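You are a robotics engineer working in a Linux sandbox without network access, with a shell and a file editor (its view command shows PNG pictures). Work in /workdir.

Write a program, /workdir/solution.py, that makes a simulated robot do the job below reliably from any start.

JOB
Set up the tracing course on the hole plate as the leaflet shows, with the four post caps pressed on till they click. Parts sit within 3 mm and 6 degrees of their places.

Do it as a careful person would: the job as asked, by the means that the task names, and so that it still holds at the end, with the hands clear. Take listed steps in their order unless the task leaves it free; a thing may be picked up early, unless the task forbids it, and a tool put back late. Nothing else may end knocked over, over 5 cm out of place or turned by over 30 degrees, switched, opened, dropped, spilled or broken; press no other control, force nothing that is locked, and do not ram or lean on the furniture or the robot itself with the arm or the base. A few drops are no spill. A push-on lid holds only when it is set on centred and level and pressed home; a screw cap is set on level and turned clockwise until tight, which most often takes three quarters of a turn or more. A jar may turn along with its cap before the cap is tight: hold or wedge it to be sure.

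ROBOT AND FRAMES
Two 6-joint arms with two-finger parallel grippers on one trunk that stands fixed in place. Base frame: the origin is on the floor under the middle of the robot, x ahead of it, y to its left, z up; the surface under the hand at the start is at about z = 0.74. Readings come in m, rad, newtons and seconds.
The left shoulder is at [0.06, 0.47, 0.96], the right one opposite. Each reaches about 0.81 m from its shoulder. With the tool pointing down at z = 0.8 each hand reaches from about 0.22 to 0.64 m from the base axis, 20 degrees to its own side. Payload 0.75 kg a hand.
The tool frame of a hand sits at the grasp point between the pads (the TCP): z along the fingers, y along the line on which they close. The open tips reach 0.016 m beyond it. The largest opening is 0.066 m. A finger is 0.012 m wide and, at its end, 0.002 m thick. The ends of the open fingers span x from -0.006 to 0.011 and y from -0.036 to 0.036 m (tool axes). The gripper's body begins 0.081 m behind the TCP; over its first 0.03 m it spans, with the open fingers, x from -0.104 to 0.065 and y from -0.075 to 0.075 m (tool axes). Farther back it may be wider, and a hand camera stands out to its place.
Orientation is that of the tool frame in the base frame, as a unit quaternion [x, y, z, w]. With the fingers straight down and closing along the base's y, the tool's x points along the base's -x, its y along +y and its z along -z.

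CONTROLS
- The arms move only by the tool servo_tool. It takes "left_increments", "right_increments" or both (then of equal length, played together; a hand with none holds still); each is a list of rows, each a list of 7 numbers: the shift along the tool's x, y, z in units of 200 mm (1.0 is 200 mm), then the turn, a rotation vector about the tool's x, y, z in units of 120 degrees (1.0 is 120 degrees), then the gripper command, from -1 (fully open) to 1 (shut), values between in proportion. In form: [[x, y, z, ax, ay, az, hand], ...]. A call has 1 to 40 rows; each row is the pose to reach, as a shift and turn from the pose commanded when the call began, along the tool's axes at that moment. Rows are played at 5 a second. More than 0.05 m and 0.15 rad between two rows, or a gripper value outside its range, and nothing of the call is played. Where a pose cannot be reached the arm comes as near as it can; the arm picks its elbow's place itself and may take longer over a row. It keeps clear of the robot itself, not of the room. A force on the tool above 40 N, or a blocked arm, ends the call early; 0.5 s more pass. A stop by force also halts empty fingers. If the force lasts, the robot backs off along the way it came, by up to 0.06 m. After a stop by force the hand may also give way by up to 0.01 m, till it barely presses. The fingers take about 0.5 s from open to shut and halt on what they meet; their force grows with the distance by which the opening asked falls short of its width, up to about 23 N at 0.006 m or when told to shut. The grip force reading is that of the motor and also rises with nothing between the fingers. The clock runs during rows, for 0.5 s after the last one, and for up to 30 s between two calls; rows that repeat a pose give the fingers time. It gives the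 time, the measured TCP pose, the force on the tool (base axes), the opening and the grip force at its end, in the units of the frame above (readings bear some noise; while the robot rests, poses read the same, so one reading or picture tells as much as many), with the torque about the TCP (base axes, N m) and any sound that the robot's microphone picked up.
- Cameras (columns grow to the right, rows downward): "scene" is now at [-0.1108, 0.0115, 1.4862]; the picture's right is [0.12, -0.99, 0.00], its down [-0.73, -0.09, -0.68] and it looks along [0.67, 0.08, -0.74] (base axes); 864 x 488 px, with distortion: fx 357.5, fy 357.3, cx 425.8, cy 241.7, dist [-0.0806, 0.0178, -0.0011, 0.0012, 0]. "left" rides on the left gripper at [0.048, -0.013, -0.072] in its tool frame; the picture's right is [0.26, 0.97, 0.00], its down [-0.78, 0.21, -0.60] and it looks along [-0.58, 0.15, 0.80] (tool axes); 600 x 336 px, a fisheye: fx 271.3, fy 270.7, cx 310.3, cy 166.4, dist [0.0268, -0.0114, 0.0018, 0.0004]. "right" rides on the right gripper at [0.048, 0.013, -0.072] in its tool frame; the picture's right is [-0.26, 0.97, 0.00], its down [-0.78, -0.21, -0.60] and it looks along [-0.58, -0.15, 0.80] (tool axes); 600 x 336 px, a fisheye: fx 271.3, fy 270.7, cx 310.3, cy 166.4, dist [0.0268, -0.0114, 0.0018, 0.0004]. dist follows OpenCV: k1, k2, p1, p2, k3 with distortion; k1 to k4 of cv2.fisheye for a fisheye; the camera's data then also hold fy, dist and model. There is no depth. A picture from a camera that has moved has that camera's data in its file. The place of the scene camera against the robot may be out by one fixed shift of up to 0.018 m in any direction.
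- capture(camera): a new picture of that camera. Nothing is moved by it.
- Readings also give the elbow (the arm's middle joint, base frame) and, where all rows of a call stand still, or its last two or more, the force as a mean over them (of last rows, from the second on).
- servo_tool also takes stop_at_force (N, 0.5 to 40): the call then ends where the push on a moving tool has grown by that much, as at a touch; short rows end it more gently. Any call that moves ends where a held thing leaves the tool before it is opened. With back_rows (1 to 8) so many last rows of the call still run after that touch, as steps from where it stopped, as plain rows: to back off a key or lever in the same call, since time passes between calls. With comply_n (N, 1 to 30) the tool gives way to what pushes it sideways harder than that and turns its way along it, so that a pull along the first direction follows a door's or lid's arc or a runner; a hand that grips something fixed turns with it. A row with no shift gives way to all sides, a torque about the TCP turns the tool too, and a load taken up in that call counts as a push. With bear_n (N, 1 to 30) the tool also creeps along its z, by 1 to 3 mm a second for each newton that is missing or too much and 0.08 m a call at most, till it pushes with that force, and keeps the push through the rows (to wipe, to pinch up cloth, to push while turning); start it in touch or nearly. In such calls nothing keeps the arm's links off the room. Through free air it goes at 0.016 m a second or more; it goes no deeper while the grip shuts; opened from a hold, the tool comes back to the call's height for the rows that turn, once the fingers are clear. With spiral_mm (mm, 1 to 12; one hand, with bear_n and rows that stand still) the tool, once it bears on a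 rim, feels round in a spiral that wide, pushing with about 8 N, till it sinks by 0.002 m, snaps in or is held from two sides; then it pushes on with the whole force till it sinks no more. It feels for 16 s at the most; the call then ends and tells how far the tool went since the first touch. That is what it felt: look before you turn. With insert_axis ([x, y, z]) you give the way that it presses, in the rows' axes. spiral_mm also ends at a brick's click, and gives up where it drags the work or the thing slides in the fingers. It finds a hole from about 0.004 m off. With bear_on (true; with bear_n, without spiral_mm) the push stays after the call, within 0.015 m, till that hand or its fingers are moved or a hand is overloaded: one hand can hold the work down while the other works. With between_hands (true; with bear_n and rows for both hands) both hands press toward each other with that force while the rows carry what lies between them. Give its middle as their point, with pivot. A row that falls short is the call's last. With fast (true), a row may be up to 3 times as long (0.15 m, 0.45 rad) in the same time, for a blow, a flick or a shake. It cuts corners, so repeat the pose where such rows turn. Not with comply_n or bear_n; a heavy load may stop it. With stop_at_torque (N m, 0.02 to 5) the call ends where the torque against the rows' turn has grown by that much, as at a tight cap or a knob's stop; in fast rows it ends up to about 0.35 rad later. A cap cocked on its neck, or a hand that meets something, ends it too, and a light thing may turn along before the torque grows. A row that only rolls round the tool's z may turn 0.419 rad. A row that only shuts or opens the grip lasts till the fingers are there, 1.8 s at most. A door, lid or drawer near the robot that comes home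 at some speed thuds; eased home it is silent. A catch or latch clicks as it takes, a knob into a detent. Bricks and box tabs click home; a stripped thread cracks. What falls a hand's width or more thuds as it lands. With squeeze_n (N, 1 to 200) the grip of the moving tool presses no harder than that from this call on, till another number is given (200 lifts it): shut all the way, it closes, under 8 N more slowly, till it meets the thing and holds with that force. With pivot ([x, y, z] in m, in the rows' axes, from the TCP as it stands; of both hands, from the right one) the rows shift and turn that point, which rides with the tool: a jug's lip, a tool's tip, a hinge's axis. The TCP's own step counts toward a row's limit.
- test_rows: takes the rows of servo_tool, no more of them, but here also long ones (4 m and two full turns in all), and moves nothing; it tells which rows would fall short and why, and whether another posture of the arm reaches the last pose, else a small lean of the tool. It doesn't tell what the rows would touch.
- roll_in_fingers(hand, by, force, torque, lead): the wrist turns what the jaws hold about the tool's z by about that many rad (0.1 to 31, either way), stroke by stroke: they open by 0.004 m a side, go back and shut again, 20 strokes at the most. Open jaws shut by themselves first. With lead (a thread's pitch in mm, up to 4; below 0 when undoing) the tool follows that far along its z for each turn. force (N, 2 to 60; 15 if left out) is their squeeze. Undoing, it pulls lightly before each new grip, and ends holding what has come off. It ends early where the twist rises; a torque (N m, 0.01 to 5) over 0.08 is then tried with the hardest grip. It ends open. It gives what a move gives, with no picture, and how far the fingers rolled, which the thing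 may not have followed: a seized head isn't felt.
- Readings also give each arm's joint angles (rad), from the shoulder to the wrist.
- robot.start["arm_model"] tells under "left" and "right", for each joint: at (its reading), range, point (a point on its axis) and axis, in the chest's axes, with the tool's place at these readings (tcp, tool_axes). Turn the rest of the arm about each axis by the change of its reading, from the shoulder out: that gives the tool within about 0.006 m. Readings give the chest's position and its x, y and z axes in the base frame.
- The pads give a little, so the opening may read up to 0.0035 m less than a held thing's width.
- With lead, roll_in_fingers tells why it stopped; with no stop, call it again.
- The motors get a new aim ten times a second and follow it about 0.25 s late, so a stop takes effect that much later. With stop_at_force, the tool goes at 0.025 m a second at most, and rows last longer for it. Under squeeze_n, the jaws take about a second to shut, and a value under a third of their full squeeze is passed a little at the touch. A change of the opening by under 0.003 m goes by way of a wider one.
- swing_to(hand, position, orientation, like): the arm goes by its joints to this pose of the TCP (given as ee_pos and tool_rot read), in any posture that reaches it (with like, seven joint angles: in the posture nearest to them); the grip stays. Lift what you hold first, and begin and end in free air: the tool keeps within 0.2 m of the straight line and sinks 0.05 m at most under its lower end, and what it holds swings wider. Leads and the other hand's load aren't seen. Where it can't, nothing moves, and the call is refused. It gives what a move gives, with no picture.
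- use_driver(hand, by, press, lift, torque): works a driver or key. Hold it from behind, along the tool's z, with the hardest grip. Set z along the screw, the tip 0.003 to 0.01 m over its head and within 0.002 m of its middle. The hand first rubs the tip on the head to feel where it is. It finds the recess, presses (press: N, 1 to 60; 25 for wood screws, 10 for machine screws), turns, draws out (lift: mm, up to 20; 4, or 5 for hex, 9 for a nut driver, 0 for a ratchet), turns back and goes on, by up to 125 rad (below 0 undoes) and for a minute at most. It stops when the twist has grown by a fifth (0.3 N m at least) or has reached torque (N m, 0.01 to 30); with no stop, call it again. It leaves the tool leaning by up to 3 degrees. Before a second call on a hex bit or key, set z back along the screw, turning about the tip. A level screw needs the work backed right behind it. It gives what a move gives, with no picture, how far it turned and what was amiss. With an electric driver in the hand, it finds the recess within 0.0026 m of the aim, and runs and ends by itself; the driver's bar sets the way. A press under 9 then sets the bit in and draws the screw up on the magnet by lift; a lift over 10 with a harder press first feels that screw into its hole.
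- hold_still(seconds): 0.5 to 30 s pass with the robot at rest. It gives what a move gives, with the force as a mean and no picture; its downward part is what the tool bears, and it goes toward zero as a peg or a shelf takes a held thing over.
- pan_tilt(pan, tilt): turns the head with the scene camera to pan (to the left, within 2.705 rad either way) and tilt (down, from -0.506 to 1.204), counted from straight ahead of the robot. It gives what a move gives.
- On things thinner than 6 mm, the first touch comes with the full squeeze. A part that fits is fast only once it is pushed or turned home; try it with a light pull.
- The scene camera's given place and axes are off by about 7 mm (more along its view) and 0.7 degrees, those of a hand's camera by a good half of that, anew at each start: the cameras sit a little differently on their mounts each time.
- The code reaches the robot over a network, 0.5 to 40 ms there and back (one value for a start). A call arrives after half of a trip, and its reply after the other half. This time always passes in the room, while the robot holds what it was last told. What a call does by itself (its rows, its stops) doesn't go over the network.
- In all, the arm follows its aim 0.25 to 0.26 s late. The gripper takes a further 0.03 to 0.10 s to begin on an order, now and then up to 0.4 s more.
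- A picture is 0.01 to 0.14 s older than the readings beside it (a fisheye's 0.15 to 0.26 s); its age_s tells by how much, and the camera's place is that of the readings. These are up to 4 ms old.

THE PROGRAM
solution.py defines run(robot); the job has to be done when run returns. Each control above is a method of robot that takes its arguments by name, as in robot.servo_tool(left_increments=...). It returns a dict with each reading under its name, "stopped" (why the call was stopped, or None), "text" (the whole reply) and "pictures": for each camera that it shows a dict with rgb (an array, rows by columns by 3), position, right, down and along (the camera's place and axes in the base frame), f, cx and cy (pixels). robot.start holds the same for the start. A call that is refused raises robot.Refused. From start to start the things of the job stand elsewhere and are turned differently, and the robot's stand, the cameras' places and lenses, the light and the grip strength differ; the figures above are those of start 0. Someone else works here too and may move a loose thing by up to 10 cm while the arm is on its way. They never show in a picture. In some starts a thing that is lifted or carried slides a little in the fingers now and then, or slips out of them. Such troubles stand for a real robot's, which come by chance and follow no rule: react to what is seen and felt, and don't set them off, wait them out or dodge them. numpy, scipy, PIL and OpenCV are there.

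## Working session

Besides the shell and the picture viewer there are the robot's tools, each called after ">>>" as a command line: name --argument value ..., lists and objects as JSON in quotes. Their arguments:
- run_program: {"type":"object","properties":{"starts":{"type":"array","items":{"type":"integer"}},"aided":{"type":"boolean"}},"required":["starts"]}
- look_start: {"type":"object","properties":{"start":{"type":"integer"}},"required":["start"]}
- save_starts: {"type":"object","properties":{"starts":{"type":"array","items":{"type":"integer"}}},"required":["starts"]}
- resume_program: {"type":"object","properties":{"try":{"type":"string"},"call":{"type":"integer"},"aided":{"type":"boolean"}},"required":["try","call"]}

Start 0 reads:
t: 0.0
left_ee_pos: [0.341, 0.0913, 0.9791]
left_tool_rot: [0.002, 1.0, 0.009, -0.007]
left_contact_force: [0.2, 0.6, -0.1]
left_moment: [0.03, -0.02, 0.0]
left_opening: 0.0661
left_gripper_force: 0.0
left_joint angles: [0.932, 0.424, 0.0, 1.248, 0.002, 1.494, 0.927]
left_elbow: [0.1683, 0.3248, 1.2132]
right_ee_pos: [0.3068, -0.1766, 1.0611]
right_tool_rot: [-0.003, 1.0, -0.007, -0.006]
right_contact_force: [0.0, 0.8, -0.4]
right_moment: [0.05, -0.03, 0.03]
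right_opening: 0.0662
right_gripper_force: 0.1
right_joint angles: [0.871, 0.093, 0.0, 1.454, 0.002, 1.614, 0.866]
right_elbow: [0.1161, -0.4014, 1.2534]
chest position: [-0.0, -0.0, 0.9599]
chest axes: [[1.0, 0.0004, 0.0], [-0.0004, 1.0, 0.0], [0.0, 0.0, 1.0]]
head pan, tilt: [0.119, 0.829]
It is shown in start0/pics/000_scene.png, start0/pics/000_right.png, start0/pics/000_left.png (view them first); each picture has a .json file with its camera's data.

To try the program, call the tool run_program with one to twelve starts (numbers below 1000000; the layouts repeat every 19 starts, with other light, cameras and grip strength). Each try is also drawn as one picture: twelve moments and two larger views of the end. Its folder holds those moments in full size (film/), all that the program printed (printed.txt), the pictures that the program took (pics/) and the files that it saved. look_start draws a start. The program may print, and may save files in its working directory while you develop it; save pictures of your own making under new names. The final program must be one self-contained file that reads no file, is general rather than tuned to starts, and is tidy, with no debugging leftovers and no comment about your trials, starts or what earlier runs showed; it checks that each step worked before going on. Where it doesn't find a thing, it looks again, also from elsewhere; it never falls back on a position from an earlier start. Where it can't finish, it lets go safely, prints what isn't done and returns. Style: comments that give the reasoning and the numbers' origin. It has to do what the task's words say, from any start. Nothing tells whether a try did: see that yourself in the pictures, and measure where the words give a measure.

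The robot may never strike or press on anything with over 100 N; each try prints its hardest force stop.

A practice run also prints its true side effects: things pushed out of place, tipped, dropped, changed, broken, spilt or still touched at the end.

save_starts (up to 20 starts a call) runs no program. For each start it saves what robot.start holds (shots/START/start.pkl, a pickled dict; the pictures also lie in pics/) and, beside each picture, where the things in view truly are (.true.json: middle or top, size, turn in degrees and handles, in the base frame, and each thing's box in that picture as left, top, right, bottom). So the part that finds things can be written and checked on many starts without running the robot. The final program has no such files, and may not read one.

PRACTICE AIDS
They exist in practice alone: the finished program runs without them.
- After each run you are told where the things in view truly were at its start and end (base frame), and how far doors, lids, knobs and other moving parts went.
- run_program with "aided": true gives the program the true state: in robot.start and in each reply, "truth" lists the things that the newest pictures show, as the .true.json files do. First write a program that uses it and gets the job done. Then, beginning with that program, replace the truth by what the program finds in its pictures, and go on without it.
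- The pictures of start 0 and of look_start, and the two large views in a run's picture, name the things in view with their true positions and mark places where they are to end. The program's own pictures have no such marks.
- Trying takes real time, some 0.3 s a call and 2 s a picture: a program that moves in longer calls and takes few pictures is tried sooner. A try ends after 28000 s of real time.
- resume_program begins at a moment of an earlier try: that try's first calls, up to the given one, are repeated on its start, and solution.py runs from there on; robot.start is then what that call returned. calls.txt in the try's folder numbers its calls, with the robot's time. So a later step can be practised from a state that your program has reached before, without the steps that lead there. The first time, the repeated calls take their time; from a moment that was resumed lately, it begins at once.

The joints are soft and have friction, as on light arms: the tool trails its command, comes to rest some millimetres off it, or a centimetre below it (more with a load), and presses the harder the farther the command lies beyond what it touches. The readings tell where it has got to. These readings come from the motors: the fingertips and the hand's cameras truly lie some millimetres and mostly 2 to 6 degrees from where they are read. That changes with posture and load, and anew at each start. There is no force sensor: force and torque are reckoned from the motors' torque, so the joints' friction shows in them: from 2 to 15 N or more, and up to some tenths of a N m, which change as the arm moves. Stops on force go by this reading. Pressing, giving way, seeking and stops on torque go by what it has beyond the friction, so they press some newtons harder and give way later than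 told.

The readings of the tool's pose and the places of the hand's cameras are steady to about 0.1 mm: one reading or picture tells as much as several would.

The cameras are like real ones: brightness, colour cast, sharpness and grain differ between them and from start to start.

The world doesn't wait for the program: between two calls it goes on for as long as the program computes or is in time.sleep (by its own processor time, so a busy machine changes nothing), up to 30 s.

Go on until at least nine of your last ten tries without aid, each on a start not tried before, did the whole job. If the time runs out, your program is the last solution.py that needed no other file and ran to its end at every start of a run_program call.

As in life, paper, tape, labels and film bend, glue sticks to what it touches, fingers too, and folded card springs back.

```bash
cd /workdir && ls -laR . | head -50 && cat start0/pics/*.json; nproc; free -g; python3 -c "import cv2, scipy, numpy; print(cv2.__version__, scipy.__version__, numpy.__version__)"
```

```text
.:
total 16
drwxr-xr-x  4 agent agent 4096 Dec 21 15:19 .
drwxr-xr-x 22 root  root  4096 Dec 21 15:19 ..
drwxr-xr-x  2 agent agent 4096 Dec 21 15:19 pics
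drwxr-xr-x  3 agent agent 4096 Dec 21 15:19 start0

./pics:
total 8
drwxr-xr-x 2 agent agent 4096 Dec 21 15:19 .
drwxr-xr-x 4 agent agent 4096 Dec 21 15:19 ..

./start0:
total 12
drwxr-xr-x 3 agent agent 4096 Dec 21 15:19 .
drwxr-xr-x 4 agent agent 4096 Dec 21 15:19 ..
drwxr-xr-x 2 agent agent 4096 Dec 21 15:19 pics

./start0/pics:
total 1068
drwxr-xr-x 2 agent agent   4096 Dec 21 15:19 .
drwxr-xr-x 3 agent agent   4096 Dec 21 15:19 ..
-rw-r--r-- 1 agent agent    273 Jan  1  1970 000_left.json
-rw-r--r-- 1 agent agent 275784 Jan  1  1970 000_left.png
-rw-r--r-- 1 agent agent    276 Jan  1  1970 000_right.json
-rw-r--r-- 1 agent agent 275885 Jan  1  1970 000_right.png
-rw-r--r-- 1 agent agent    276 Jan  1  1970 000_scene.json
-rw-r--r-- 1 agent agent 514277 Jan  1  1970 000_scene.png
{"position": [0.2932, 0.0782, 1.0521], "right": [-0.2526, 0.9674, 0.0206], "down": [0.7847, 0.1923, 0.5892], "along": [0.5661, 0.165, -0.8077], "f": 271.3, "cx": 310.3, "cy": 166.4, "fy": 270.7, "dist": [0.0268, -0.0114, 0.0018, 0.0004], "model": "fisheye", "age_s": 0.164}{"position": [0.2584, -0.1629, 1.1337], "right": [0.2511, 0.9678, -0.0154], "down": [0.7841, -0.194, 0.5895], "along": [0.5676, -0.1602, -0.8076], "f": 271.3, "cx": 310.3, "cy": 166.4, "fy": 270.7, "dist": [0.0268, -0.0114, 0.0018, 0.0004], "model": "fisheye", "age_s": 0.254}{"position": [-0.1108, 0.0115, 1.4862], "right": [0.119, -0.9929, 0.0], "down": [-0.732, -0.0877, -0.6756], "along": [0.6708, 0.0804, -0.7372], "f": 357.5, "cx": 425.8, "cy": 241.7, "fy": 357.3, "dist": [-0.0806, 0.0178, -0.0011, 0.0012, 0], "model": "radial", "age_s": 0.025}2
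               total        used        free      shared  buff/cache   available
Mem:               3           0           3           0           0           3
Swap:              0           0           0
4.12.0 1.16.1 2.3.5
```

View /workdir/start0/pics/000_scene.png

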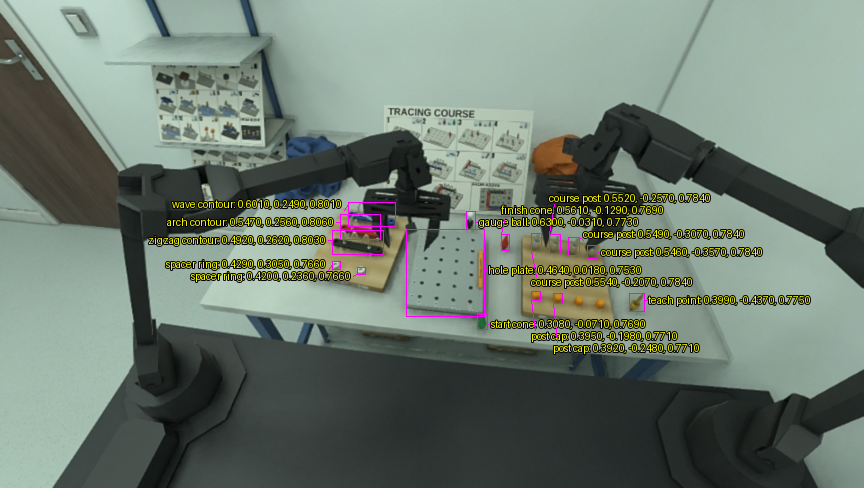

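View /workdir/start0/pics/000_right.png

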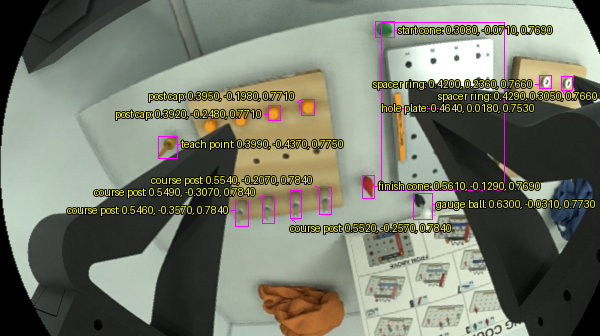

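View /workdir/start0/pics/000_left.png

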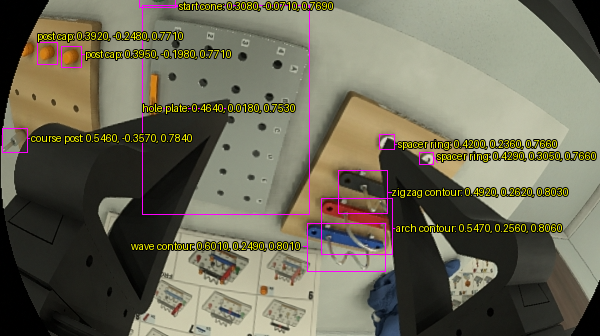

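>>> save_starts --starts '[0,1,2,3,4,5,6,7,8,9,10,11,12,13,14,15,16,17,18]'

```text
shots/0: start.pkl, pics/000_scene.true.json, pics/000_right.true.json, pics/000_left.true.json
shots/1: start.pkl, pics/000_scene.true.json, pics/000_right.true.json, pics/000_left.true.json
shots/2: start.pkl, pics/000_scene.true.json, pics/000_right.true.json, pics/000_left.true.json
shots/3: start.pkl, pics/000_scene.true.json, pics/000_right.true.json, pics/000_left.true.json
shots/4: start.pkl, pics/000_scene.true.json, pics/000_right.true.json, pics/000_left.true.json
shots/5: start.pkl, pics/000_scene.true.json, pics/000_right.true.json, pics/000_left.true.json
shots/6: start.pkl, pics/000_scene.true.json, pics/000_right.true.json, pics/000_left.true.json
shots/7: start.pkl, pics/000_scene.true.json, pics/000_right.true.json, pics/000_left.true.json
shots/8: start.pkl, pics/000_scene.true.json, pics/000_right.true.json, pics/000_left.true.json
shots/9: start.pkl, pics/000_scene.true.json, pics/000_right.true.json, pics/000_left.true.json
shots/10: start.pkl, pics/000_scene.true.json, pics/000_right.true.json, pics/000_left.true.json
shots/11: start.pkl, pics/000_scene.true.json, pics/000_right.true.json, pics/000_left.true.json
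shots/12: start.pkl, pics/000_scene.true.json, pics/000_right.true.json, pics/000_left.true.json
shots/13: start.pkl, pics/000_scene.true.json, pics/000_right.true.json, pics/000_left.true.json
shots/14: start.pkl, pics/000_scene.true.json, pics/000_right.true.json, pics/000_left.true.json
shots/15: start.pkl, pics/000_scene.true.json, pics/000_right.true.json, pics/000_left.true.json
shots/16: start.pkl, pics/000_scene.true.json, pics/000_right.true.json, pics/000_left.true.json
shots/17: start.pkl, pics/000_scene.true.json, pics/000_right.true.json, pics/000_left.true.json
shots/18: start.pkl, pics/000_scene.true.json, pics/000_right.true.json, pics/000_left.true.json
```

>>> look_start --start 1

```text
t: 0.0
left_ee_pos: [0.3521, 0.0132, 0.9829]
left_tool_rot: [0.002, 1.0, 0.011, -0.008]
left_contact_force: [-0.6, 0.1, 0.7]
left_moment: [0.06, 0.04, -0.01]
left_opening: 0.0658
left_gripper_force: 0.0
left_joint angles: [1.002, 0.77, 0.0, 0.641, 0.002, 1.759, 0.997]
left_elbow: [0.1979, 0.2587, 1.1311]
right_ee_pos: [0.4171, -0.3334, 1.0545]
right_tool_rot: [-0.001, 1.0, -0.003, -0.009]
right_contact_force: [-0.6, 0.3, 1.2]
right_moment: [0.03, -0.02, 0.02]
right_opening: 0.0661
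right_gripper_force: 0.1
right_joint angles: [0.365, 0.089, 0.0, 1.478, 0.002, 1.593, 0.363]
right_elbow: [0.1395, -0.4383, 1.2525]
chest position: [-0.0002, -0.0001, 0.9601]
chest axes: [[1.0, 0.0, 0.0], [0.0, 1.0, 0.0], [0.0, 0.0, 1.0]]
head pan, tilt: [-0.25, 0.967]
pictures: runs/002_start1/pics/000_scene.png, runs/002_start1/pics/000_right.png, runs/002_start1/pics/000_left.png
```

```bash
cd /workdir && ls shots/0 shots/0/pics; cat shots/0/pics/000_scene.true.json; echo; python3 -c "
import pickle
d=pickle.load(open('shots/0/start.pkl','rb'))
for k,v in d.items():
    if k!='pictures': print(k, v)
for k,v in d['pictures'].items(): print(k,{a:(b if a!='rgb' else b.shape) for a,b in v.items()})
"
```

```text
shots/0:
pics
start.pkl

shots/0/pics:
000_left.json
000_left.png
000_left.true.json
000_right.json
000_right.png
000_right.true.json
000_scene.json
000_scene.png
000_scene.true.json
{"time_s": 0.0, "things": [{"name": "hole plate", "centre": [0.464, 0.018, 0.753], "size": [0.25, 0.18, 0.027], "yaw": 0.0, "tilt": 0, "foot_top_z": [0.74, 0.767], "box": [406, 229, 484, 316]}, {"name": "start cone", "centre": [0.308, -0.071, 0.769], "size": [0.02, 0.02, 0.058], "yaw": 83.0, "tilt": 0, "foot_top_z": [0.74, 0.798], "box": [477, 314, 487, 329]}, {"name": "gauge ball", "centre": [0.63, -0.031, 0.773], "size": [0.02, 0.02, 0.066], "yaw": -4.0, "tilt": 0, "foot_top_z": [0.74, 0.806], "box": [466, 211, 475, 229]}, {"name": "teach point", "centre": [0.399, -0.437, 0.775], "size": [0.02, 0.02, 0.07], "yaw": -128.0, "tilt": 0, "foot_top_z": [0.74, 0.81], "box": [629, 293, 644, 311]}, {"name": "finish cone", "centre": [0.561, -0.129, 0.769], "size": [0.02, 0.02, 0.058], "yaw": 91.0, "tilt": 0, "foot_top_z": [0.74, 0.798], "box": [501, 234, 509, 250]}, {"name": "course post",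 "centre": [0.554, -0.207, 0.784], "size": [0.018, 0.018, 0.072], "yaw": -93.0, "tilt": 0, "foot_top_z": [0.748, 0.82], "box": [531, 233, 541, 251]}, {"name": "course post", "centre": [0.552, -0.257, 0.784], "size": [0.018, 0.018, 0.072], "yaw": -93.0, "tilt": 0, "foot_top_z": [0.748, 0.82], "box": [549, 234, 560, 253]}, {"name": "course post", "centre": [0.549, -0.307, 0.784], "size": [0.018, 0.018, 0.072], "yaw": -93.0, "tilt": 0, "foot_top_z": [0.748, 0.82], "box": [568, 237, 579, 255]}, {"name": "course post", "centre": [0.546, -0.357, 0.784], "size": [0.018, 0.018, 0.072], "yaw": -93.0, "tilt": 0, "foot_top_z": [0.748, 0.82], "box": [587, 245, 597, 258]}, {"name": "wave contour", "centre": [0.601, 0.249, 0.801], "size": [0.142, 0.022, 0.062], "yaw": -97.0, "tilt": 0, "foot_top_z": [0.77, 0.832], "box": [348, 202, 395, 226]}, {"name": "zigzag contour", "centre": [0.492, 0.262, 0.803], "size": [0.142, 0.022, 0.065], "yaw": -97.0, "tilt": 0, "foot_top_z": [0.77, 0.835], "box": [332, 230, 383, 254]}, {"name": "arch contour", "centre": [0.547, 0.256, 0.806], "size": [0.142, 0.022, 0.072], "yaw": -97.0, "tilt": 0, "foot_top_z": [0.77, 0.842], "box": [340, 214, 380, 239]}, {"name": "spacer ring", "centre": [0.429, 0.305, 0.766], "size": [0.02, 0.02, 0.008], "yaw": -97.0, "tilt": 0, "foot_top_z": [0.762, 0.77], "box": [332, 261, 340, 269]}, {"name": "spacer ring", "centre": [0.42, 0.236, 0.766], "size": [0.02, 0.02, 0.008], "yaw": -97.0, "tilt": 0, "foot_top_z": [0.762, 0.77], "box": [357, 267, 365, 274]}, {"name": "post cap", "centre": [0.395, -0.198, 0.771], "size": [0.018, 0.018, 0.018], "yaw": -93.0, "tilt": 0, "foot_top_z": [0.762, 0.78], "box": [531, 291, 540, 300]}, {"name": "post cap", "centre": [0.392, -0.248, 0.771], "size": [0.018, 0.018, 0.018], "yaw": -93.0, "tilt":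 0, "foot_top_z": [0.762, 0.78], "box": [553, 293, 562, 303]}]}
stopped None
text t: 0.0
left_ee_pos: [0.341, 0.0913, 0.9791]
left_tool_rot: [0.002, 1.0, 0.009, -0.007]
left_contact_force: [0.2, 0.6, -0.1]
left_moment: [0.03, -0.02, 0.0]
left_opening: 0.0661
left_gripper_force: 0.0
left_joint angles: [0.932, 0.424, 0.0, 1.248, 0.002, 1.494, 0.927]
left_elbow: [0.1683, 0.3248, 1.2132]
right_ee_pos: [0.3068, -0.1766, 1.0611]
right_tool_rot: [-0.003, 1.0, -0.007, -0.006]
right_contact_force: [0.0, 0.8, -0.4]
right_moment: [0.05, -0.03, 0.03]
right_opening: 0.0662
right_gripper_force: 0.1
right_joint angles: [0.871, 0.093, 0.0, 1.454, 0.002, 1.614, 0.866]
right_elbow: [0.1161, -0.4014, 1.2534]
chest position: [-0.0, -0.0, 0.9599]
chest axes: [[1.0, 0.0004, 0.0], [-0.0004, 1.0, 0.0], [0.0, 0.0, 1.0]]
head pan, tilt: [0.119, 0.829]
t 0.0
left_ee_pos [0.341, 0.0913, 0.9791]
left_tool_rot [0.002, 1.0, 0.009, -0.007]
left_contact_force [0.2, 0.6, -0.1]
left_moment [0.03, -0.02, 0.0]
left_opening 0.0661
left_gripper_force 0.0
left_joint angles [0.932, 0.424, 0.0, 1.248, 0.002, 1.494, 0.927]
left_elbow [0.1683, 0.3248, 1.2132]
right_ee_pos [0.3068, -0.1766, 1.0611]
right_tool_rot [-0.003, 1.0, -0.007, -0.006]
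right_contact_force [0.0, 0.8, -0.4]
right_moment [0.05, -0.03, 0.03]
right_opening 0.0662
right_gripper_force 0.1
right_joint angles [0.871, 0.093, 0.0, 1.454, 0.002, 1.614, 0.866]
right_elbow [0.1161, -0.4014, 1.2534]
chest position [-0.0, -0.0, 0.9599]
chest axes [[1.0, 0.0004, 0.0], [-0.0004, 1.0, 0.0], [0.0, 0.0, 1.0]]
head pan, tilt [0.119, 0.829]
arm_model {'left': {'at': [0.93148, 0.42394, 0.00017, 1.24721, 0.00227, 1.4933, 0.92712], 'range': [[-3.05433, 3.05433], [-1.81514, 1.22173], [0.0, 0.0], [0.03491, 3.10669], [-3.05433, 3.05433], [-1.8326, 2.19911], [-3.05433, 3.05433]], 'point': [[0.06, 0.47, -0.048], [0.06, 0.47, 0.0], [0.06, 0.47, 0.0], [0.166, 0.3274, 0.249], [0.2847, 0.1677, 0.2289], [0.3441, 0.0879, 0.2189], [0.3424, 0.0896, 0.1142]], 'axis': [[0.0, 0.0, -1.0], [0.8025, 0.5966, 0.0], [0.0, 0.0, 0.0], [0.8025, 0.5966, 0.0], [-0.5936, 0.7985, 0.1002], [0.8024, 0.5968, -0.0023], [0.0155, -0.017, 0.9997]], 'slides': [False, False, False, False, False, False, False], 'tcp': [0.341, 0.0913, 0.0192], 'tool_axes': [[-0.9999, 0.0032, 0.0148], [0.0035, 0.9999, 0.017], [-0.0147, 0.017, -0.9997]]}, 'right': {'at': [0.87074, 0.09303, 0.0, 1.45299, 0.00192, 1.61443, 0.86516], 'range': [[-3.05433, 3.05433], [-1.81514, 1.22173], [0.0, 0.0], [0.03491, 3.10669], [-3.05433, 3.05433], [-1.8326, 2.19911], [-3.05433, 3.05433]], 'point': [[0.06, -0.47, -0.0481], [0.06, -0.47, 0.0], [0.06, -0.47, 0.0], [0.1162, -0.4033, 0.2932], [0.245, -0.2504, 0.2981], [0.3094, -0.1739, 0.3006], [0.3079, -0.1753, 0.1959]], 'axis': [[0.0, 0.0, 1.0], [-0.7649, 0.6442, 0.0], [0.0, 0.0, 0.0], [-0.7649, 0.6442, 0.0], [0.644, 0.7646, 0.0247], [-0.7649, 0.6442, 0.0018], [-0.0136, -0.0132, -0.9998]], 'slides': [False, False, False, False, False, False, False], 'tcp': [0.3067, -0.1766, 0.1009], 'tool_axes':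 [[-0.9999, -0.0049, 0.0128], [-0.0051, 0.9999, -0.0132], [-0.0128, -0.0132, -0.9998]]}}
scene {'position': array([-0.1108,  0.0115,  1.4862]), 'right': array([ 0.119 , -0.9929,  0.    ]), 'down': array([-0.732 , -0.0877, -0.6756]), 'along': array([ 0.6708,  0.0804, -0.7372]), 'f': 357.5, 'cx': 425.8, 'cy': 241.7, 'fy': 357.3, 'dist': array([-0.0806,  0.0178, -0.0011,  0.0012,  0.    ]), 'model': 'radial', 'age_s': 0.025, 'rgb': (488, 864, 3)}
right {'position': array([ 0.2584, -0.1629,  1.1337]), 'right': array([ 0.2511,  0.9678, -0.0154]), 'down': array([ 0.7841, -0.194 ,  0.5895]), 'along': array([ 0.5676, -0.1602, -0.8076]), 'f': 271.3, 'cx': 310.3, 'cy': 166.4, 'fy': 270.7, 'dist': array([ 0.0268, -0.0114,  0.0018,  0.0004]), 'model': 'fisheye', 'age_s': 0.254, 'rgb': (336, 600, 3)}
left {'position': array([0.2932, 0.0782, 1.0521]), 'right': array([-0.2526,  0.9674,  0.0206]), 'down': array([0.7847, 0.1923, 0.5892]), 'along': array([ 0.5661,  0.165 , -0.8077]), 'f': 271.3, 'cx': 310.3, 'cy': 166.4, 'fy': 270.7, 'dist': array([ 0.0268, -0.0114,  0.0018,  0.0004]), 'model': 'fisheye', 'age_s': 0.164, 'rgb': (336, 600, 3)}
```

View /workdir/runs/002_start1/pics/000_scene.png

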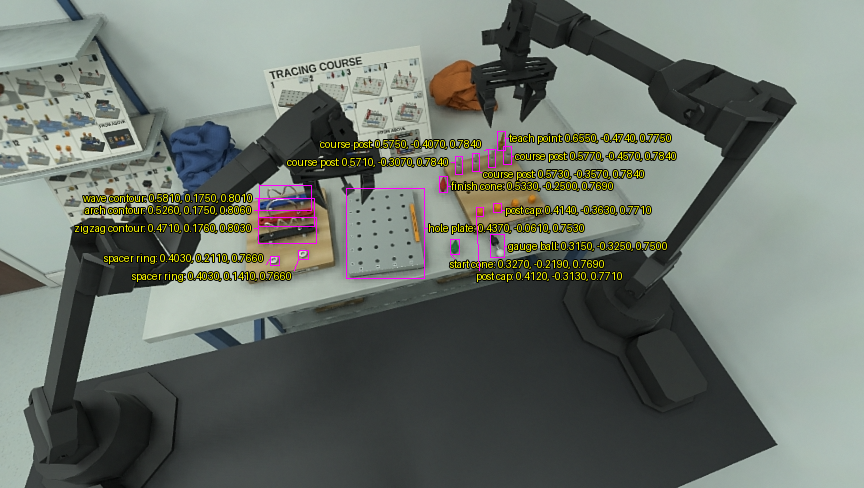

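```bash
cd /workdir && python3 -c "
import json,glob
for s in range(19):
    seen={}
    for c in ['scene','left','right']:
        for t in json.load(open(f'shots/{s}/pics/000_{c}.true.json'))['things']:
            seen[(t['name'],tuple(t['centre']))]=t
    print('--',s)
    for k in sorted(seen):
        t=seen[k]
        if t['name'] in ('post cap','course post') and s>1: continue
        print('  ',t['name'],t['centre'],t['size'] if s<2 else '',t['yaw'],t['tilt'], {a:b for a,b in t.items() if a not in ('name','centre','size','yaw','tilt','foot_top_z','box')} or '')
"
```

```text
-- 0
   arch contour [0.547, 0.256, 0.806] [0.142, 0.022, 0.072] -97.0 0 
   course post [0.546, -0.357, 0.784] [0.018, 0.018, 0.072] -93.0 0 
   course post [0.549, -0.307, 0.784] [0.018, 0.018, 0.072] -93.0 0 
   course post [0.552, -0.257, 0.784] [0.018, 0.018, 0.072] -93.0 0 
   course post [0.554, -0.207, 0.784] [0.018, 0.018, 0.072] -93.0 0 
   finish cone [0.561, -0.129, 0.769] [0.02, 0.02, 0.058] 91.0 0 
   gauge ball [0.63, -0.031, 0.773] [0.02, 0.02, 0.066] -4.0 0 
   hole plate [0.464, 0.018, 0.753] [0.25, 0.18, 0.027] 0.0 0 
   post cap [0.392, -0.248, 0.771] [0.018, 0.018, 0.018] -93.0 0 
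   post cap [0.395, -0.198, 0.771] [0.018, 0.018, 0.018] -93.0 0 
   spacer ring [0.42, 0.236, 0.766] [0.02, 0.02, 0.008] -97.0 0 
   spacer ring [0.429, 0.305, 0.766] [0.02, 0.02, 0.008] -97.0 0 
   start cone [0.308, -0.071, 0.769] [0.02, 0.02, 0.058] 83.0 0 
   teach point [0.399, -0.437, 0.775] [0.02, 0.02, 0.07] -128.0 0 
   wave contour [0.601, 0.249, 0.801] [0.142, 0.022, 0.062] -97.0 0 
   zigzag contour [0.492, 0.262, 0.803] [0.142, 0.022, 0.065] -97.0 0 
-- 1
   arch contour [0.526, 0.175, 0.806] [0.142, 0.022, 0.072] -90.0 0 
   course post [0.571, -0.307, 0.784] [0.018, 0.018, 0.072] -88.0 0 
   course post [0.573, -0.357, 0.784] [0.018, 0.018, 0.072] -88.0 0 
   course post [0.575, -0.407, 0.784] [0.018, 0.018, 0.072] -88.0 0 
   course post [0.577, -0.457, 0.784] [0.018, 0.018, 0.072] -88.0 0 
   finish cone [0.533, -0.25, 0.769] [0.02, 0.02, 0.058] -160.0 0 
   gauge ball [0.315, -0.325, 0.75] [0.02, 0.02, 0.066] 93.0 90 
   hole plate [0.437, -0.061, 0.753] [0.25, 0.18, 0.027] -7.0 0 
   post cap [0.412, -0.313, 0.771] [0.018, 0.018, 0.018] -88.0 0 
   post cap [0.414, -0.363, 0.771] [0.018, 0.018, 0.018] -88.0 0 
   spacer ring [0.403, 0.141, 0.766] [0.02, 0.02, 0.008] -90.0 0 
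   spacer ring [0.403, 0.211, 0.766] [0.02, 0.02, 0.008] -90.0 0 
   start cone [0.327, -0.219, 0.769] [0.02, 0.02, 0.058] 90.0 0 
   teach point [0.655, -0.474, 0.775] [0.02, 0.02, 0.07] 63.0 0 
   wave contour [0.581, 0.175, 0.801] [0.142, 0.022, 0.062] -90.0 0 
   zigzag contour [0.471, 0.176, 0.803] [0.142, 0.022, 0.065] -90.0 0 
-- 2
   arch contour [0.475, 0.268, 0.806]  -88.0 0 
   finish cone [0.331, -0.178, 0.769]  -169.0 0 
   gauge ball [0.641, -0.12, 0.773]  104.0 0 
   hole plate [0.481, 0.005, 0.753]  -98.0 0 
   spacer ring [0.352, 0.299, 0.766]  -88.0 0 
   spacer ring [0.354, 0.229, 0.766]  -88.0 0 
   start cone [0.63, -0.185, 0.769]  -139.0 0 
   teach point [0.417, -0.404, 0.775]  -93.0 0 
   wave contour [0.53, 0.269, 0.801]  -88.0 0 
   zigzag contour [0.421, 0.266, 0.803]  -88.0 0 
-- 3
   arch contour [0.518, 0.217, 0.806]  -81.0 0 
   finish cone [0.611, -0.216, 0.769]  112.0 0 
   gauge ball [0.538, -0.531, 0.773]  -167.0 0 
   hole plate [0.399, -0.055, 0.753]  165.0 0 
   spacer ring [0.391, 0.233, 0.766]  -81.0 0 
   spacer ring [0.402, 0.164, 0.766]  -81.0 0 
   start cone [0.618, -0.493, 0.769]  64.0 0 
   teach point [0.377, -0.517, 0.775]  59.0 0 
   wave contour [0.573, 0.225, 0.801]  -81.0 0 
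   zigzag contour [0.464, 0.209, 0.803]  -81.0 0 
-- 4
   arch contour [0.445, 0.25, 0.806]  -111.0 0 
   finish cone [0.268, -0.367, 0.75]  -87.0 90 
   gauge ball [0.509, -0.501, 0.773]  47.0 0 
   hole plate [0.464, -0.009, 0.753]  -10.0 0 
   spacer ring [0.318, 0.261, 0.766]  -111.0 0 
   spacer ring [0.343, 0.326, 0.766]  -111.0 0 
   start cone [0.289, -0.144, 0.769]  -146.0 0 
   teach point [0.436, -0.484, 0.775]  -153.0 0 
   wave contour [0.497, 0.231, 0.801]  -111.0 0 
   zigzag contour [0.394, 0.269, 0.803]  -111.0 0 
-- 5
   arch contour [0.432, 0.169, 0.798]  3.0 0 
   finish cone [0.401, -0.427, 0.769]  -25.0 0 
   gauge ball [0.496, -0.16, 0.773]  27.0 0 
   hole plate [0.488, 0.01, 0.753]  -178.0 0 
   spacer ring [0.387, 0.297, 0.766]  -86.0 0 
   spacer ring [0.391, 0.227, 0.766]  -86.0 0 
   start cone [0.539, -0.514, 0.769]  66.0 0 
   teach point [0.676, -0.321, 0.775]  33.0 0 
   wave contour [0.536, 0.322, 0.795]  87.0 0 
   zigzag contour [0.422, 0.35, 0.795]  -8.0 0 
-- 6
   arch contour [0.52, 0.177, 0.806]  -85.0 0 
   finish cone [0.427, -0.542, 0.769]  -163.0 0 
   gauge ball [0.532, -0.241, 0.773]  -161.0 0 
   hole plate [0.393, -0.107, 0.753]  97.0 0 
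   spacer ring [0.394, 0.2, 0.766]  -85.0 0 
   spacer ring [0.401, 0.13, 0.766]  -85.0 0 
   start cone [0.511, -0.524, 0.769]  75.0 0 
   teach point [0.293, -0.422, 0.775]  57.0 0 
   wave contour [0.575, 0.182, 0.801]  -85.0 0 
   zigzag contour [0.465, 0.172, 0.803]  -85.0 0 
-- 7
   arch contour [0.57, 0.22, 0.806]  -90.0 0 
   finish cone [0.622, -0.509, 0.75]  2.0 90 
   gauge ball [0.479, -0.555, 0.773]  42.0 0 
   hole plate [0.572, -0.053, 0.753]  105.0 0 
   spacer ring [0.447, 0.185, 0.766]  -90.0 0 
   spacer ring [0.447, 0.255, 0.766]  -90.0 0 
   teach point [0.376, -0.201, 0.775]  -53.0 0 
   wave contour [0.625, 0.22, 0.801]  -90.0 0 
   zigzag contour [0.515, 0.22, 0.803]  -90.0 0 
-- 8
   arch contour [0.557, 0.257, 0.806]  -90.0 0 
   finish cone [0.649, -0.174, 0.769]  -89.0 0 
   gauge ball [0.636, -0.014, 0.773]  -178.0 0 
   hole plate [0.505, -0.009, 0.753]  88.0 0 
   spacer ring [0.433, 0.222, 0.766]  -90.0 0 
   spacer ring [0.434, 0.292, 0.766]  -90.0 0 
   start cone [0.646, -0.127, 0.769]  -141.0 0 
   teach point [0.323, -0.144, 0.775]  20.0 0 
   wave contour [0.612, 0.256, 0.801]  -90.0 0 
   zigzag contour [0.502, 0.257, 0.803]  -90.0 0 
-- 9
   arch contour [0.505, 0.276, 0.806]  -95.0 0 
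   finish cone [0.346, -0.479, 0.769]  -142.0 0 
   gauge ball [0.319, -0.074, 0.773]  -10.0 0 
   hole plate [0.491, 0.02, 0.753]  -92.0 0 
   spacer ring [0.379, 0.252, 0.766]  -95.0 0 
   spacer ring [0.385, 0.322, 0.766]  -95.0 0 
   start cone [0.65, 0.077, 0.769]  -132.0 0 
   teach point [0.542, -0.405, 0.775]  10.0 0 
   wave contour [0.559, 0.271, 0.801]  -95.0 0 
   zigzag contour [0.45, 0.281, 0.803]  -95.0 0 
-- 10
   arch contour [0.547, 0.264, 0.806]  -111.0 0 
   finish cone [0.649, -0.379, 0.769]  -41.0 0 
   gauge ball [0.666, -0.423, 0.773]  -54.0 0 
   hole plate [0.455, 0.008, 0.753]  -173.0 0 
   spacer ring [0.419, 0.276, 0.766]  -111.0 0 
   spacer ring [0.445, 0.341, 0.766]  -111.0 0 
   start cone [0.63, -0.004, 0.769]  83.0 0 
   teach point [0.67, -0.295, 0.775]  -158.0 0 
   wave contour [0.598, 0.244, 0.801]  -111.0 0 
   zigzag contour [0.495, 0.284, 0.803]  -111.0 0 
-- 11
   arch contour [0.535, 0.278, 0.806]  -92.0 0 
   finish cone [0.675, -0.492, 0.769]  -71.0 0 
   gauge ball [0.356, -0.055, 0.773]  -40.0 0 
   hole plate [0.529, 0.002, 0.753]  72.0 0 
   spacer ring [0.411, 0.247, 0.766]  -92.0 0 
   spacer ring [0.414, 0.317, 0.766]  -92.0 0 
   start cone [0.647, -0.223, 0.769]  167.0 0 
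   teach point [0.535, -0.403, 0.775]  83.0 0 
   wave contour [0.59, 0.276, 0.801]  -92.0 0 
   zigzag contour [0.48, 0.28, 0.803]  -92.0 0 
-- 12
   arch contour [0.5, 0.278, 0.806]  -89.0 0 
   finish cone [0.358, -0.463, 0.769]  105.0 0 
   gauge ball [0.343, -0.207, 0.773]  -138.0 0 
   hole plate [0.438, 0.007, 0.753]  31.0 0 
   spacer ring [0.376, 0.311, 0.766]  -89.0 0 
   spacer ring [0.378, 0.241, 0.766]  -89.0 0 
   start cone [0.659, -0.273, 0.769]  -97.0 0 
   teach point [0.541, -0.161, 0.775]  -115.0 0 
   wave contour [0.555, 0.279, 0.801]  -89.0 0 
   zigzag contour [0.445, 0.277, 0.803]  -89.0 0 
-- 13
   arch contour [0.418, 0.229, 0.806]  -88.0 0 
   finish cone [0.578, -0.042, 0.769]  -19.0 0 
   gauge ball [0.31, 0.042, 0.773]  103.0 0 
   hole plate [0.448, -0.079, 0.753]  -87.0 0 
   spacer ring [0.294, 0.259, 0.766]  -88.0 0 
   spacer ring [0.297, 0.189, 0.766]  -88.0 0 
   start cone [0.297, -0.106, 0.769]  -105.0 0 
   teach point [0.594, -0.33, 0.775]  88.0 0 
   wave contour [0.473, 0.231, 0.801]  -88.0 0 
   zigzag contour [0.363, 0.226, 0.803]  -88.0 0 
-- 14
   arch contour [0.533, 0.216, 0.806]  -89.0 0 
   finish cone [0.339, -0.326, 0.769]  109.0 0 
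   gauge ball [0.632, -0.072, 0.773]  -87.0 0 
   hole plate [0.442, -0.054, 0.753]  72.0 0 
   spacer ring [0.409, 0.249, 0.766]  -89.0 0 
   spacer ring [0.41, 0.179, 0.766]  -89.0 0 
   start cone [0.625, -0.149, 0.769]  -78.0 0 
   teach point [0.654, -0.211, 0.775]  -139.0 0 
   wave contour [0.588, 0.217, 0.801]  -89.0 0 
   zigzag contour [0.478, 0.215, 0.803]  -89.0 0 
-- 15
   arch contour [0.565, 0.243, 0.806]  -92.0 0 
   finish cone [0.543, -0.42, 0.769]  85.0 0 
   gauge ball [0.322, -0.171, 0.773]  -42.0 0 
   hole plate [0.491, 0.0, 0.753]  1.0 0 
   spacer ring [0.443, 0.283, 0.766]  -92.0 0 
   spacer ring [0.452, 0.222, 0.766]  112.0 0 
   start cone [0.651, -0.038, 0.769]  -132.0 0 
   teach point [0.437, -0.121, 0.775]  20.0 0 
   wave contour [0.619, 0.241, 0.801]  -92.0 0 
   zigzag contour [0.51, 0.245, 0.803]  -92.0 0 
-- 16
   arch contour [0.507, 0.217, 0.806]  -103.0 0 
   finish cone [0.497, -0.519, 0.769]  -94.0 0 
   gauge ball [0.311, -0.298, 0.75]  91.0 90 
   hole plate [0.506, -0.07, 0.753]  -152.0 0 
   spacer ring [0.38, 0.21, 0.766]  -103.0 0 
   spacer ring [0.395, 0.278, 0.766]  -103.0 0 
   start cone [0.644, -0.377, 0.769]  -15.0 0 
   teach point [0.306, -0.226, 0.775]  98.0 0 
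   wave contour [0.561, 0.205, 0.801]  -103.0 0 
   zigzag contour [0.454, 0.229, 0.803]  -103.0 0 
-- 17
   arch contour [0.5, 0.21, 0.806]  -92.0 0 
   finish cone [0.624, -0.355, 0.769]  -109.0 0 
   gauge ball [0.535, -0.471, 0.773]  -32.0 0 
   hole plate [0.49, -0.056, 0.753]  -97.0 0 
   spacer ring [0.376, 0.179, 0.766]  -92.0 0 
   spacer ring [0.379, 0.249, 0.766]  -92.0 0 
   start cone [0.295, -0.019, 0.769]  82.0 0 
   teach point [0.291, -0.311, 0.775]  -44.0 0 
   wave contour [0.555, 0.208, 0.801]  -92.0 0 
   zigzag contour [0.445, 0.212, 0.803]  -92.0 0 
-- 18
   arch contour [0.52, 0.22, 0.806]  -90.0 0 
   finish cone [0.629, -0.319, 0.769]  -138.0 0 
   gauge ball [0.317, -0.09, 0.773]  -4.0 0 
   hole plate [0.499, -0.045, 0.753]  145.0 0 
   spacer ring [0.386, 0.194, 0.766]  138.0 0 
   spacer ring [0.397, 0.255, 0.766]  -90.0 0 
   start cone [0.317, -0.173, 0.75]  -153.0 90 
   teach point [0.629, -0.232, 0.775]  124.0 0 
   wave contour [0.575, 0.22, 0.801]  -90.0 0 
   zigzag contour [0.465, 0.22, 0.803]  -90.0 0 
```

```bash
cd /workdir && python3 -c "
import cv2,numpy as np
ims=[cv2.imread(f'shots/{s}/pics/000_scene.png') for s in range(19)]
for k in range(0,18,6):
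    g=np.vstack([np.hstack(ims[k+2*i:k+2*i+2]) for i in range(3)])
    cv2.imwrite(f'/tmp/g{k}.png',g)
"
```

```text
(no output)
```

View /tmp/g0.png

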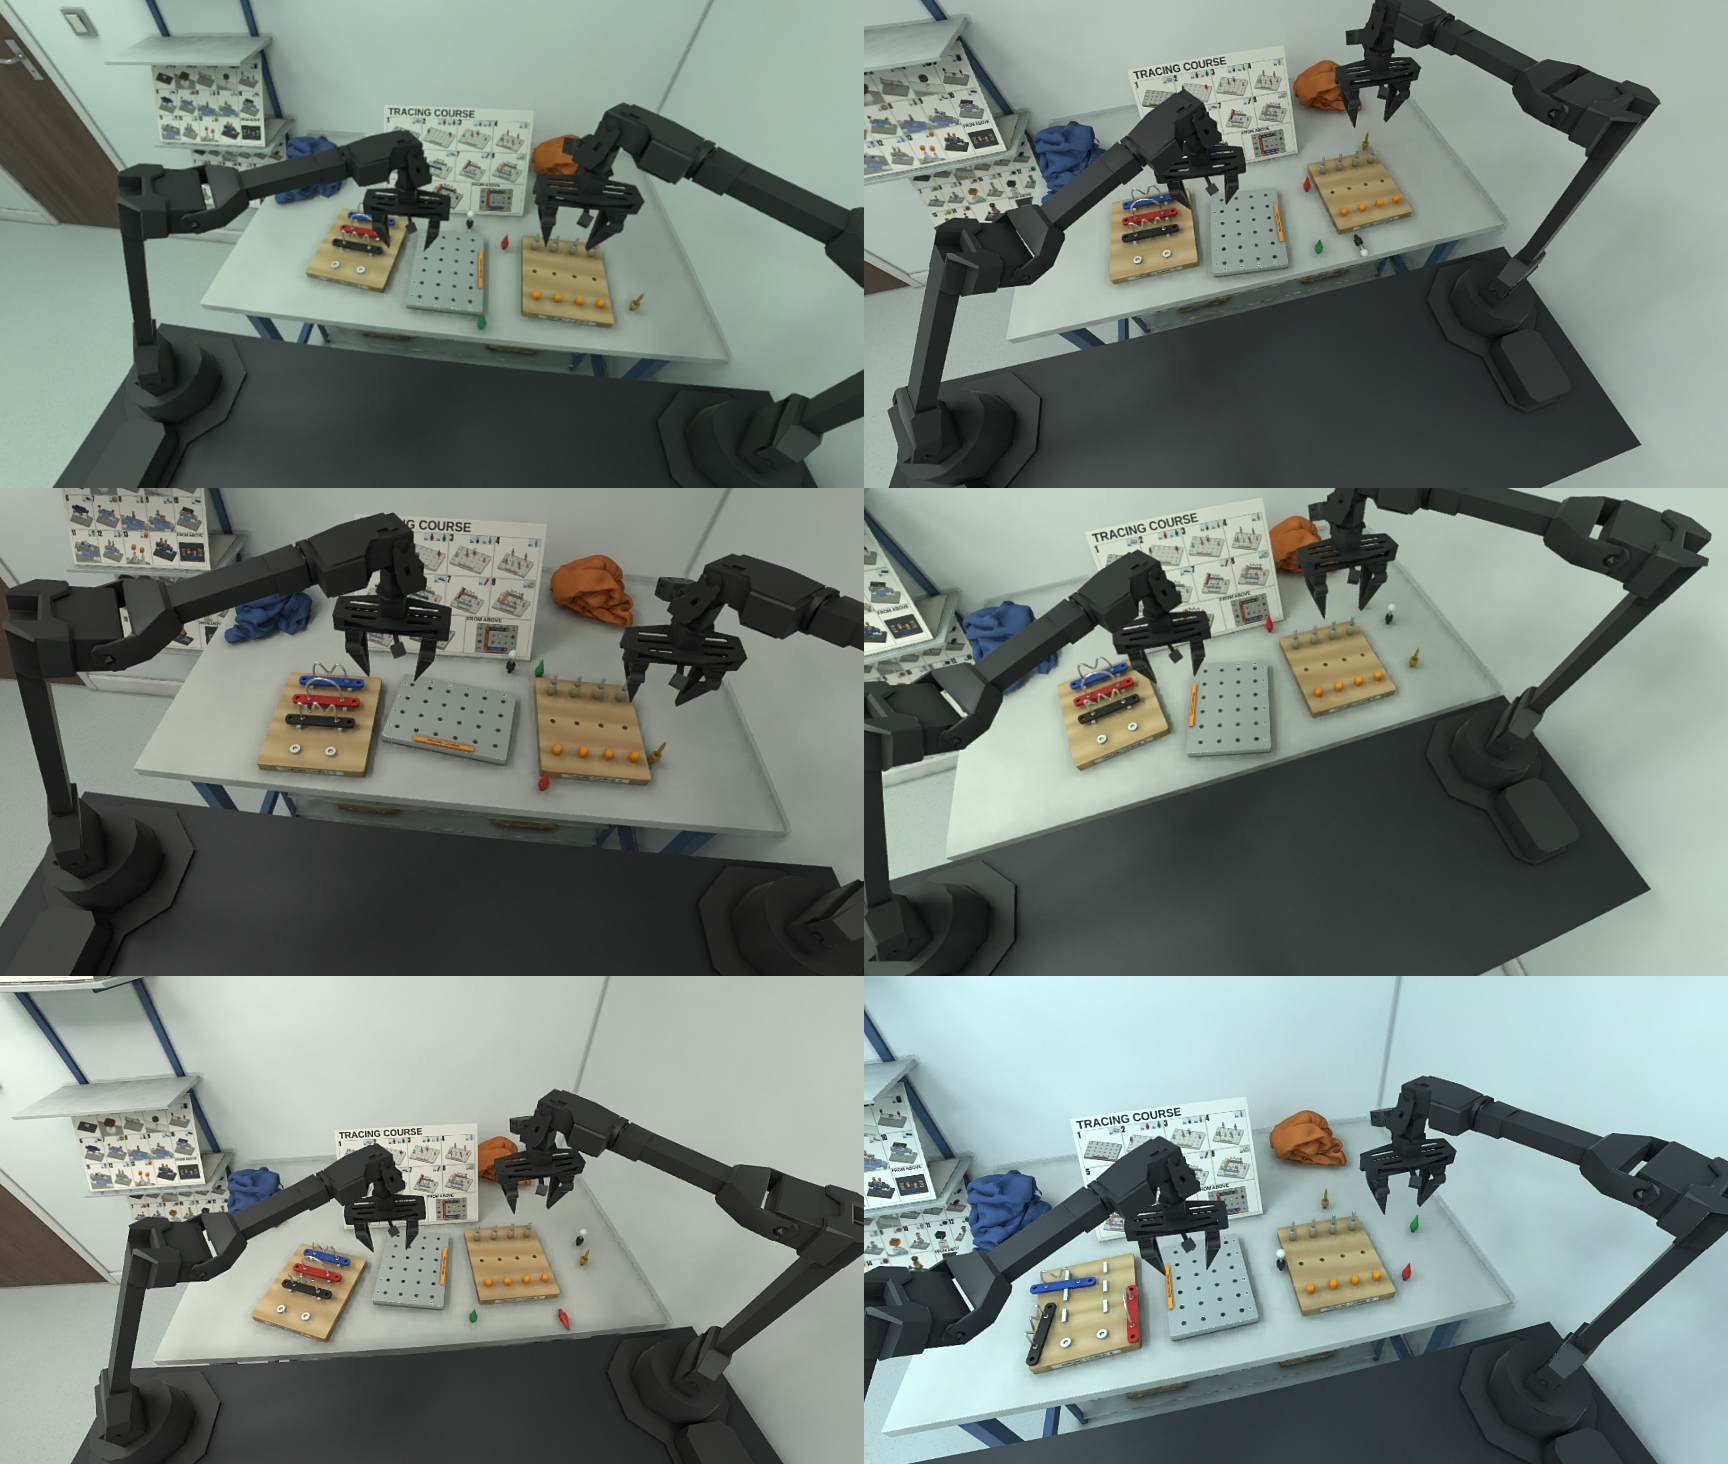

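```bash
cd /workdir && python3 -c "
import cv2,numpy as np,json
ims=[]
for s in range(6,19):
    im=cv2.imread(f'shots/{s}/pics/000_scene.png')
    T=json.load(open(f'shots/{s}/pics/000_scene.true.json'))['things']
    b=np.array([t['box'] for t in T]); cx=int((b[:,0].min()+b[:,2].max())/2); cy=int((b[:,1].min()+b[:,3].max())/2)-30
    x0=np.clip(cx-230,0,864-460); y0=np.clip(cy-130,0,488-260)
    c=im[y0:y0+260,x0:x0+460].copy(); cv2.putText(c,str(s),(5,20),0,0.7,(0,0,255),2)
    ims.append(c)
ims+= [ims[0]*0]*2
g=np.vstack([np.hstack(ims[3*i:3*i+3]) for i in range(5)])
cv2.imwrite('/tmp/g.png',g)
"
```

```text
Traceback (most recent call last):
  File "<string>", line 7, in <module>
    b=np.array([t['box'] for t in T]); cx=int((b[:,0].min()+b[:,2].max())/2); cy=int((b[:,1].min()+b[:,3].max())/2)-30
                ~^^^^^^^
KeyError: 'box'
```

View /tmp/g.png

```text
The path /tmp/g.png does not exist. Please provide a valid path.
```

```bash
cd /workdir && python3 -c "
import cv2,numpy as np,json
ims=[]
for s in range(6,19):
    im=cv2.imread(f'shots/{s}/pics/000_scene.png')
    T=json.load(open(f'shots/{s}/pics/000_scene.true.json'))['things']
    b=np.array([t['box'] for t in T if 'box' in t]); cx=int((b[:,0].min()+b[:,2].max())/2); cy=int((b[:,1].min()+b[:,3].max())/2)-30
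    x0=np.clip(cx-230,0,864-460); y0=np.clip(cy-130,0,488-260)
    c=im[y0:y0+260,x0:x0+460].copy(); cv2.putText(c,str(s),(5,20),0,0.7,(0,0,255),2)
    ims.append(c)
ims+= [ims[0]*0]*2
g=np.vstack([np.hstack(ims[3*i:3*i+3]) for i in range(5)])
cv2.imwrite('/tmp/g.png',g)
"
```

```text
(no output)
```

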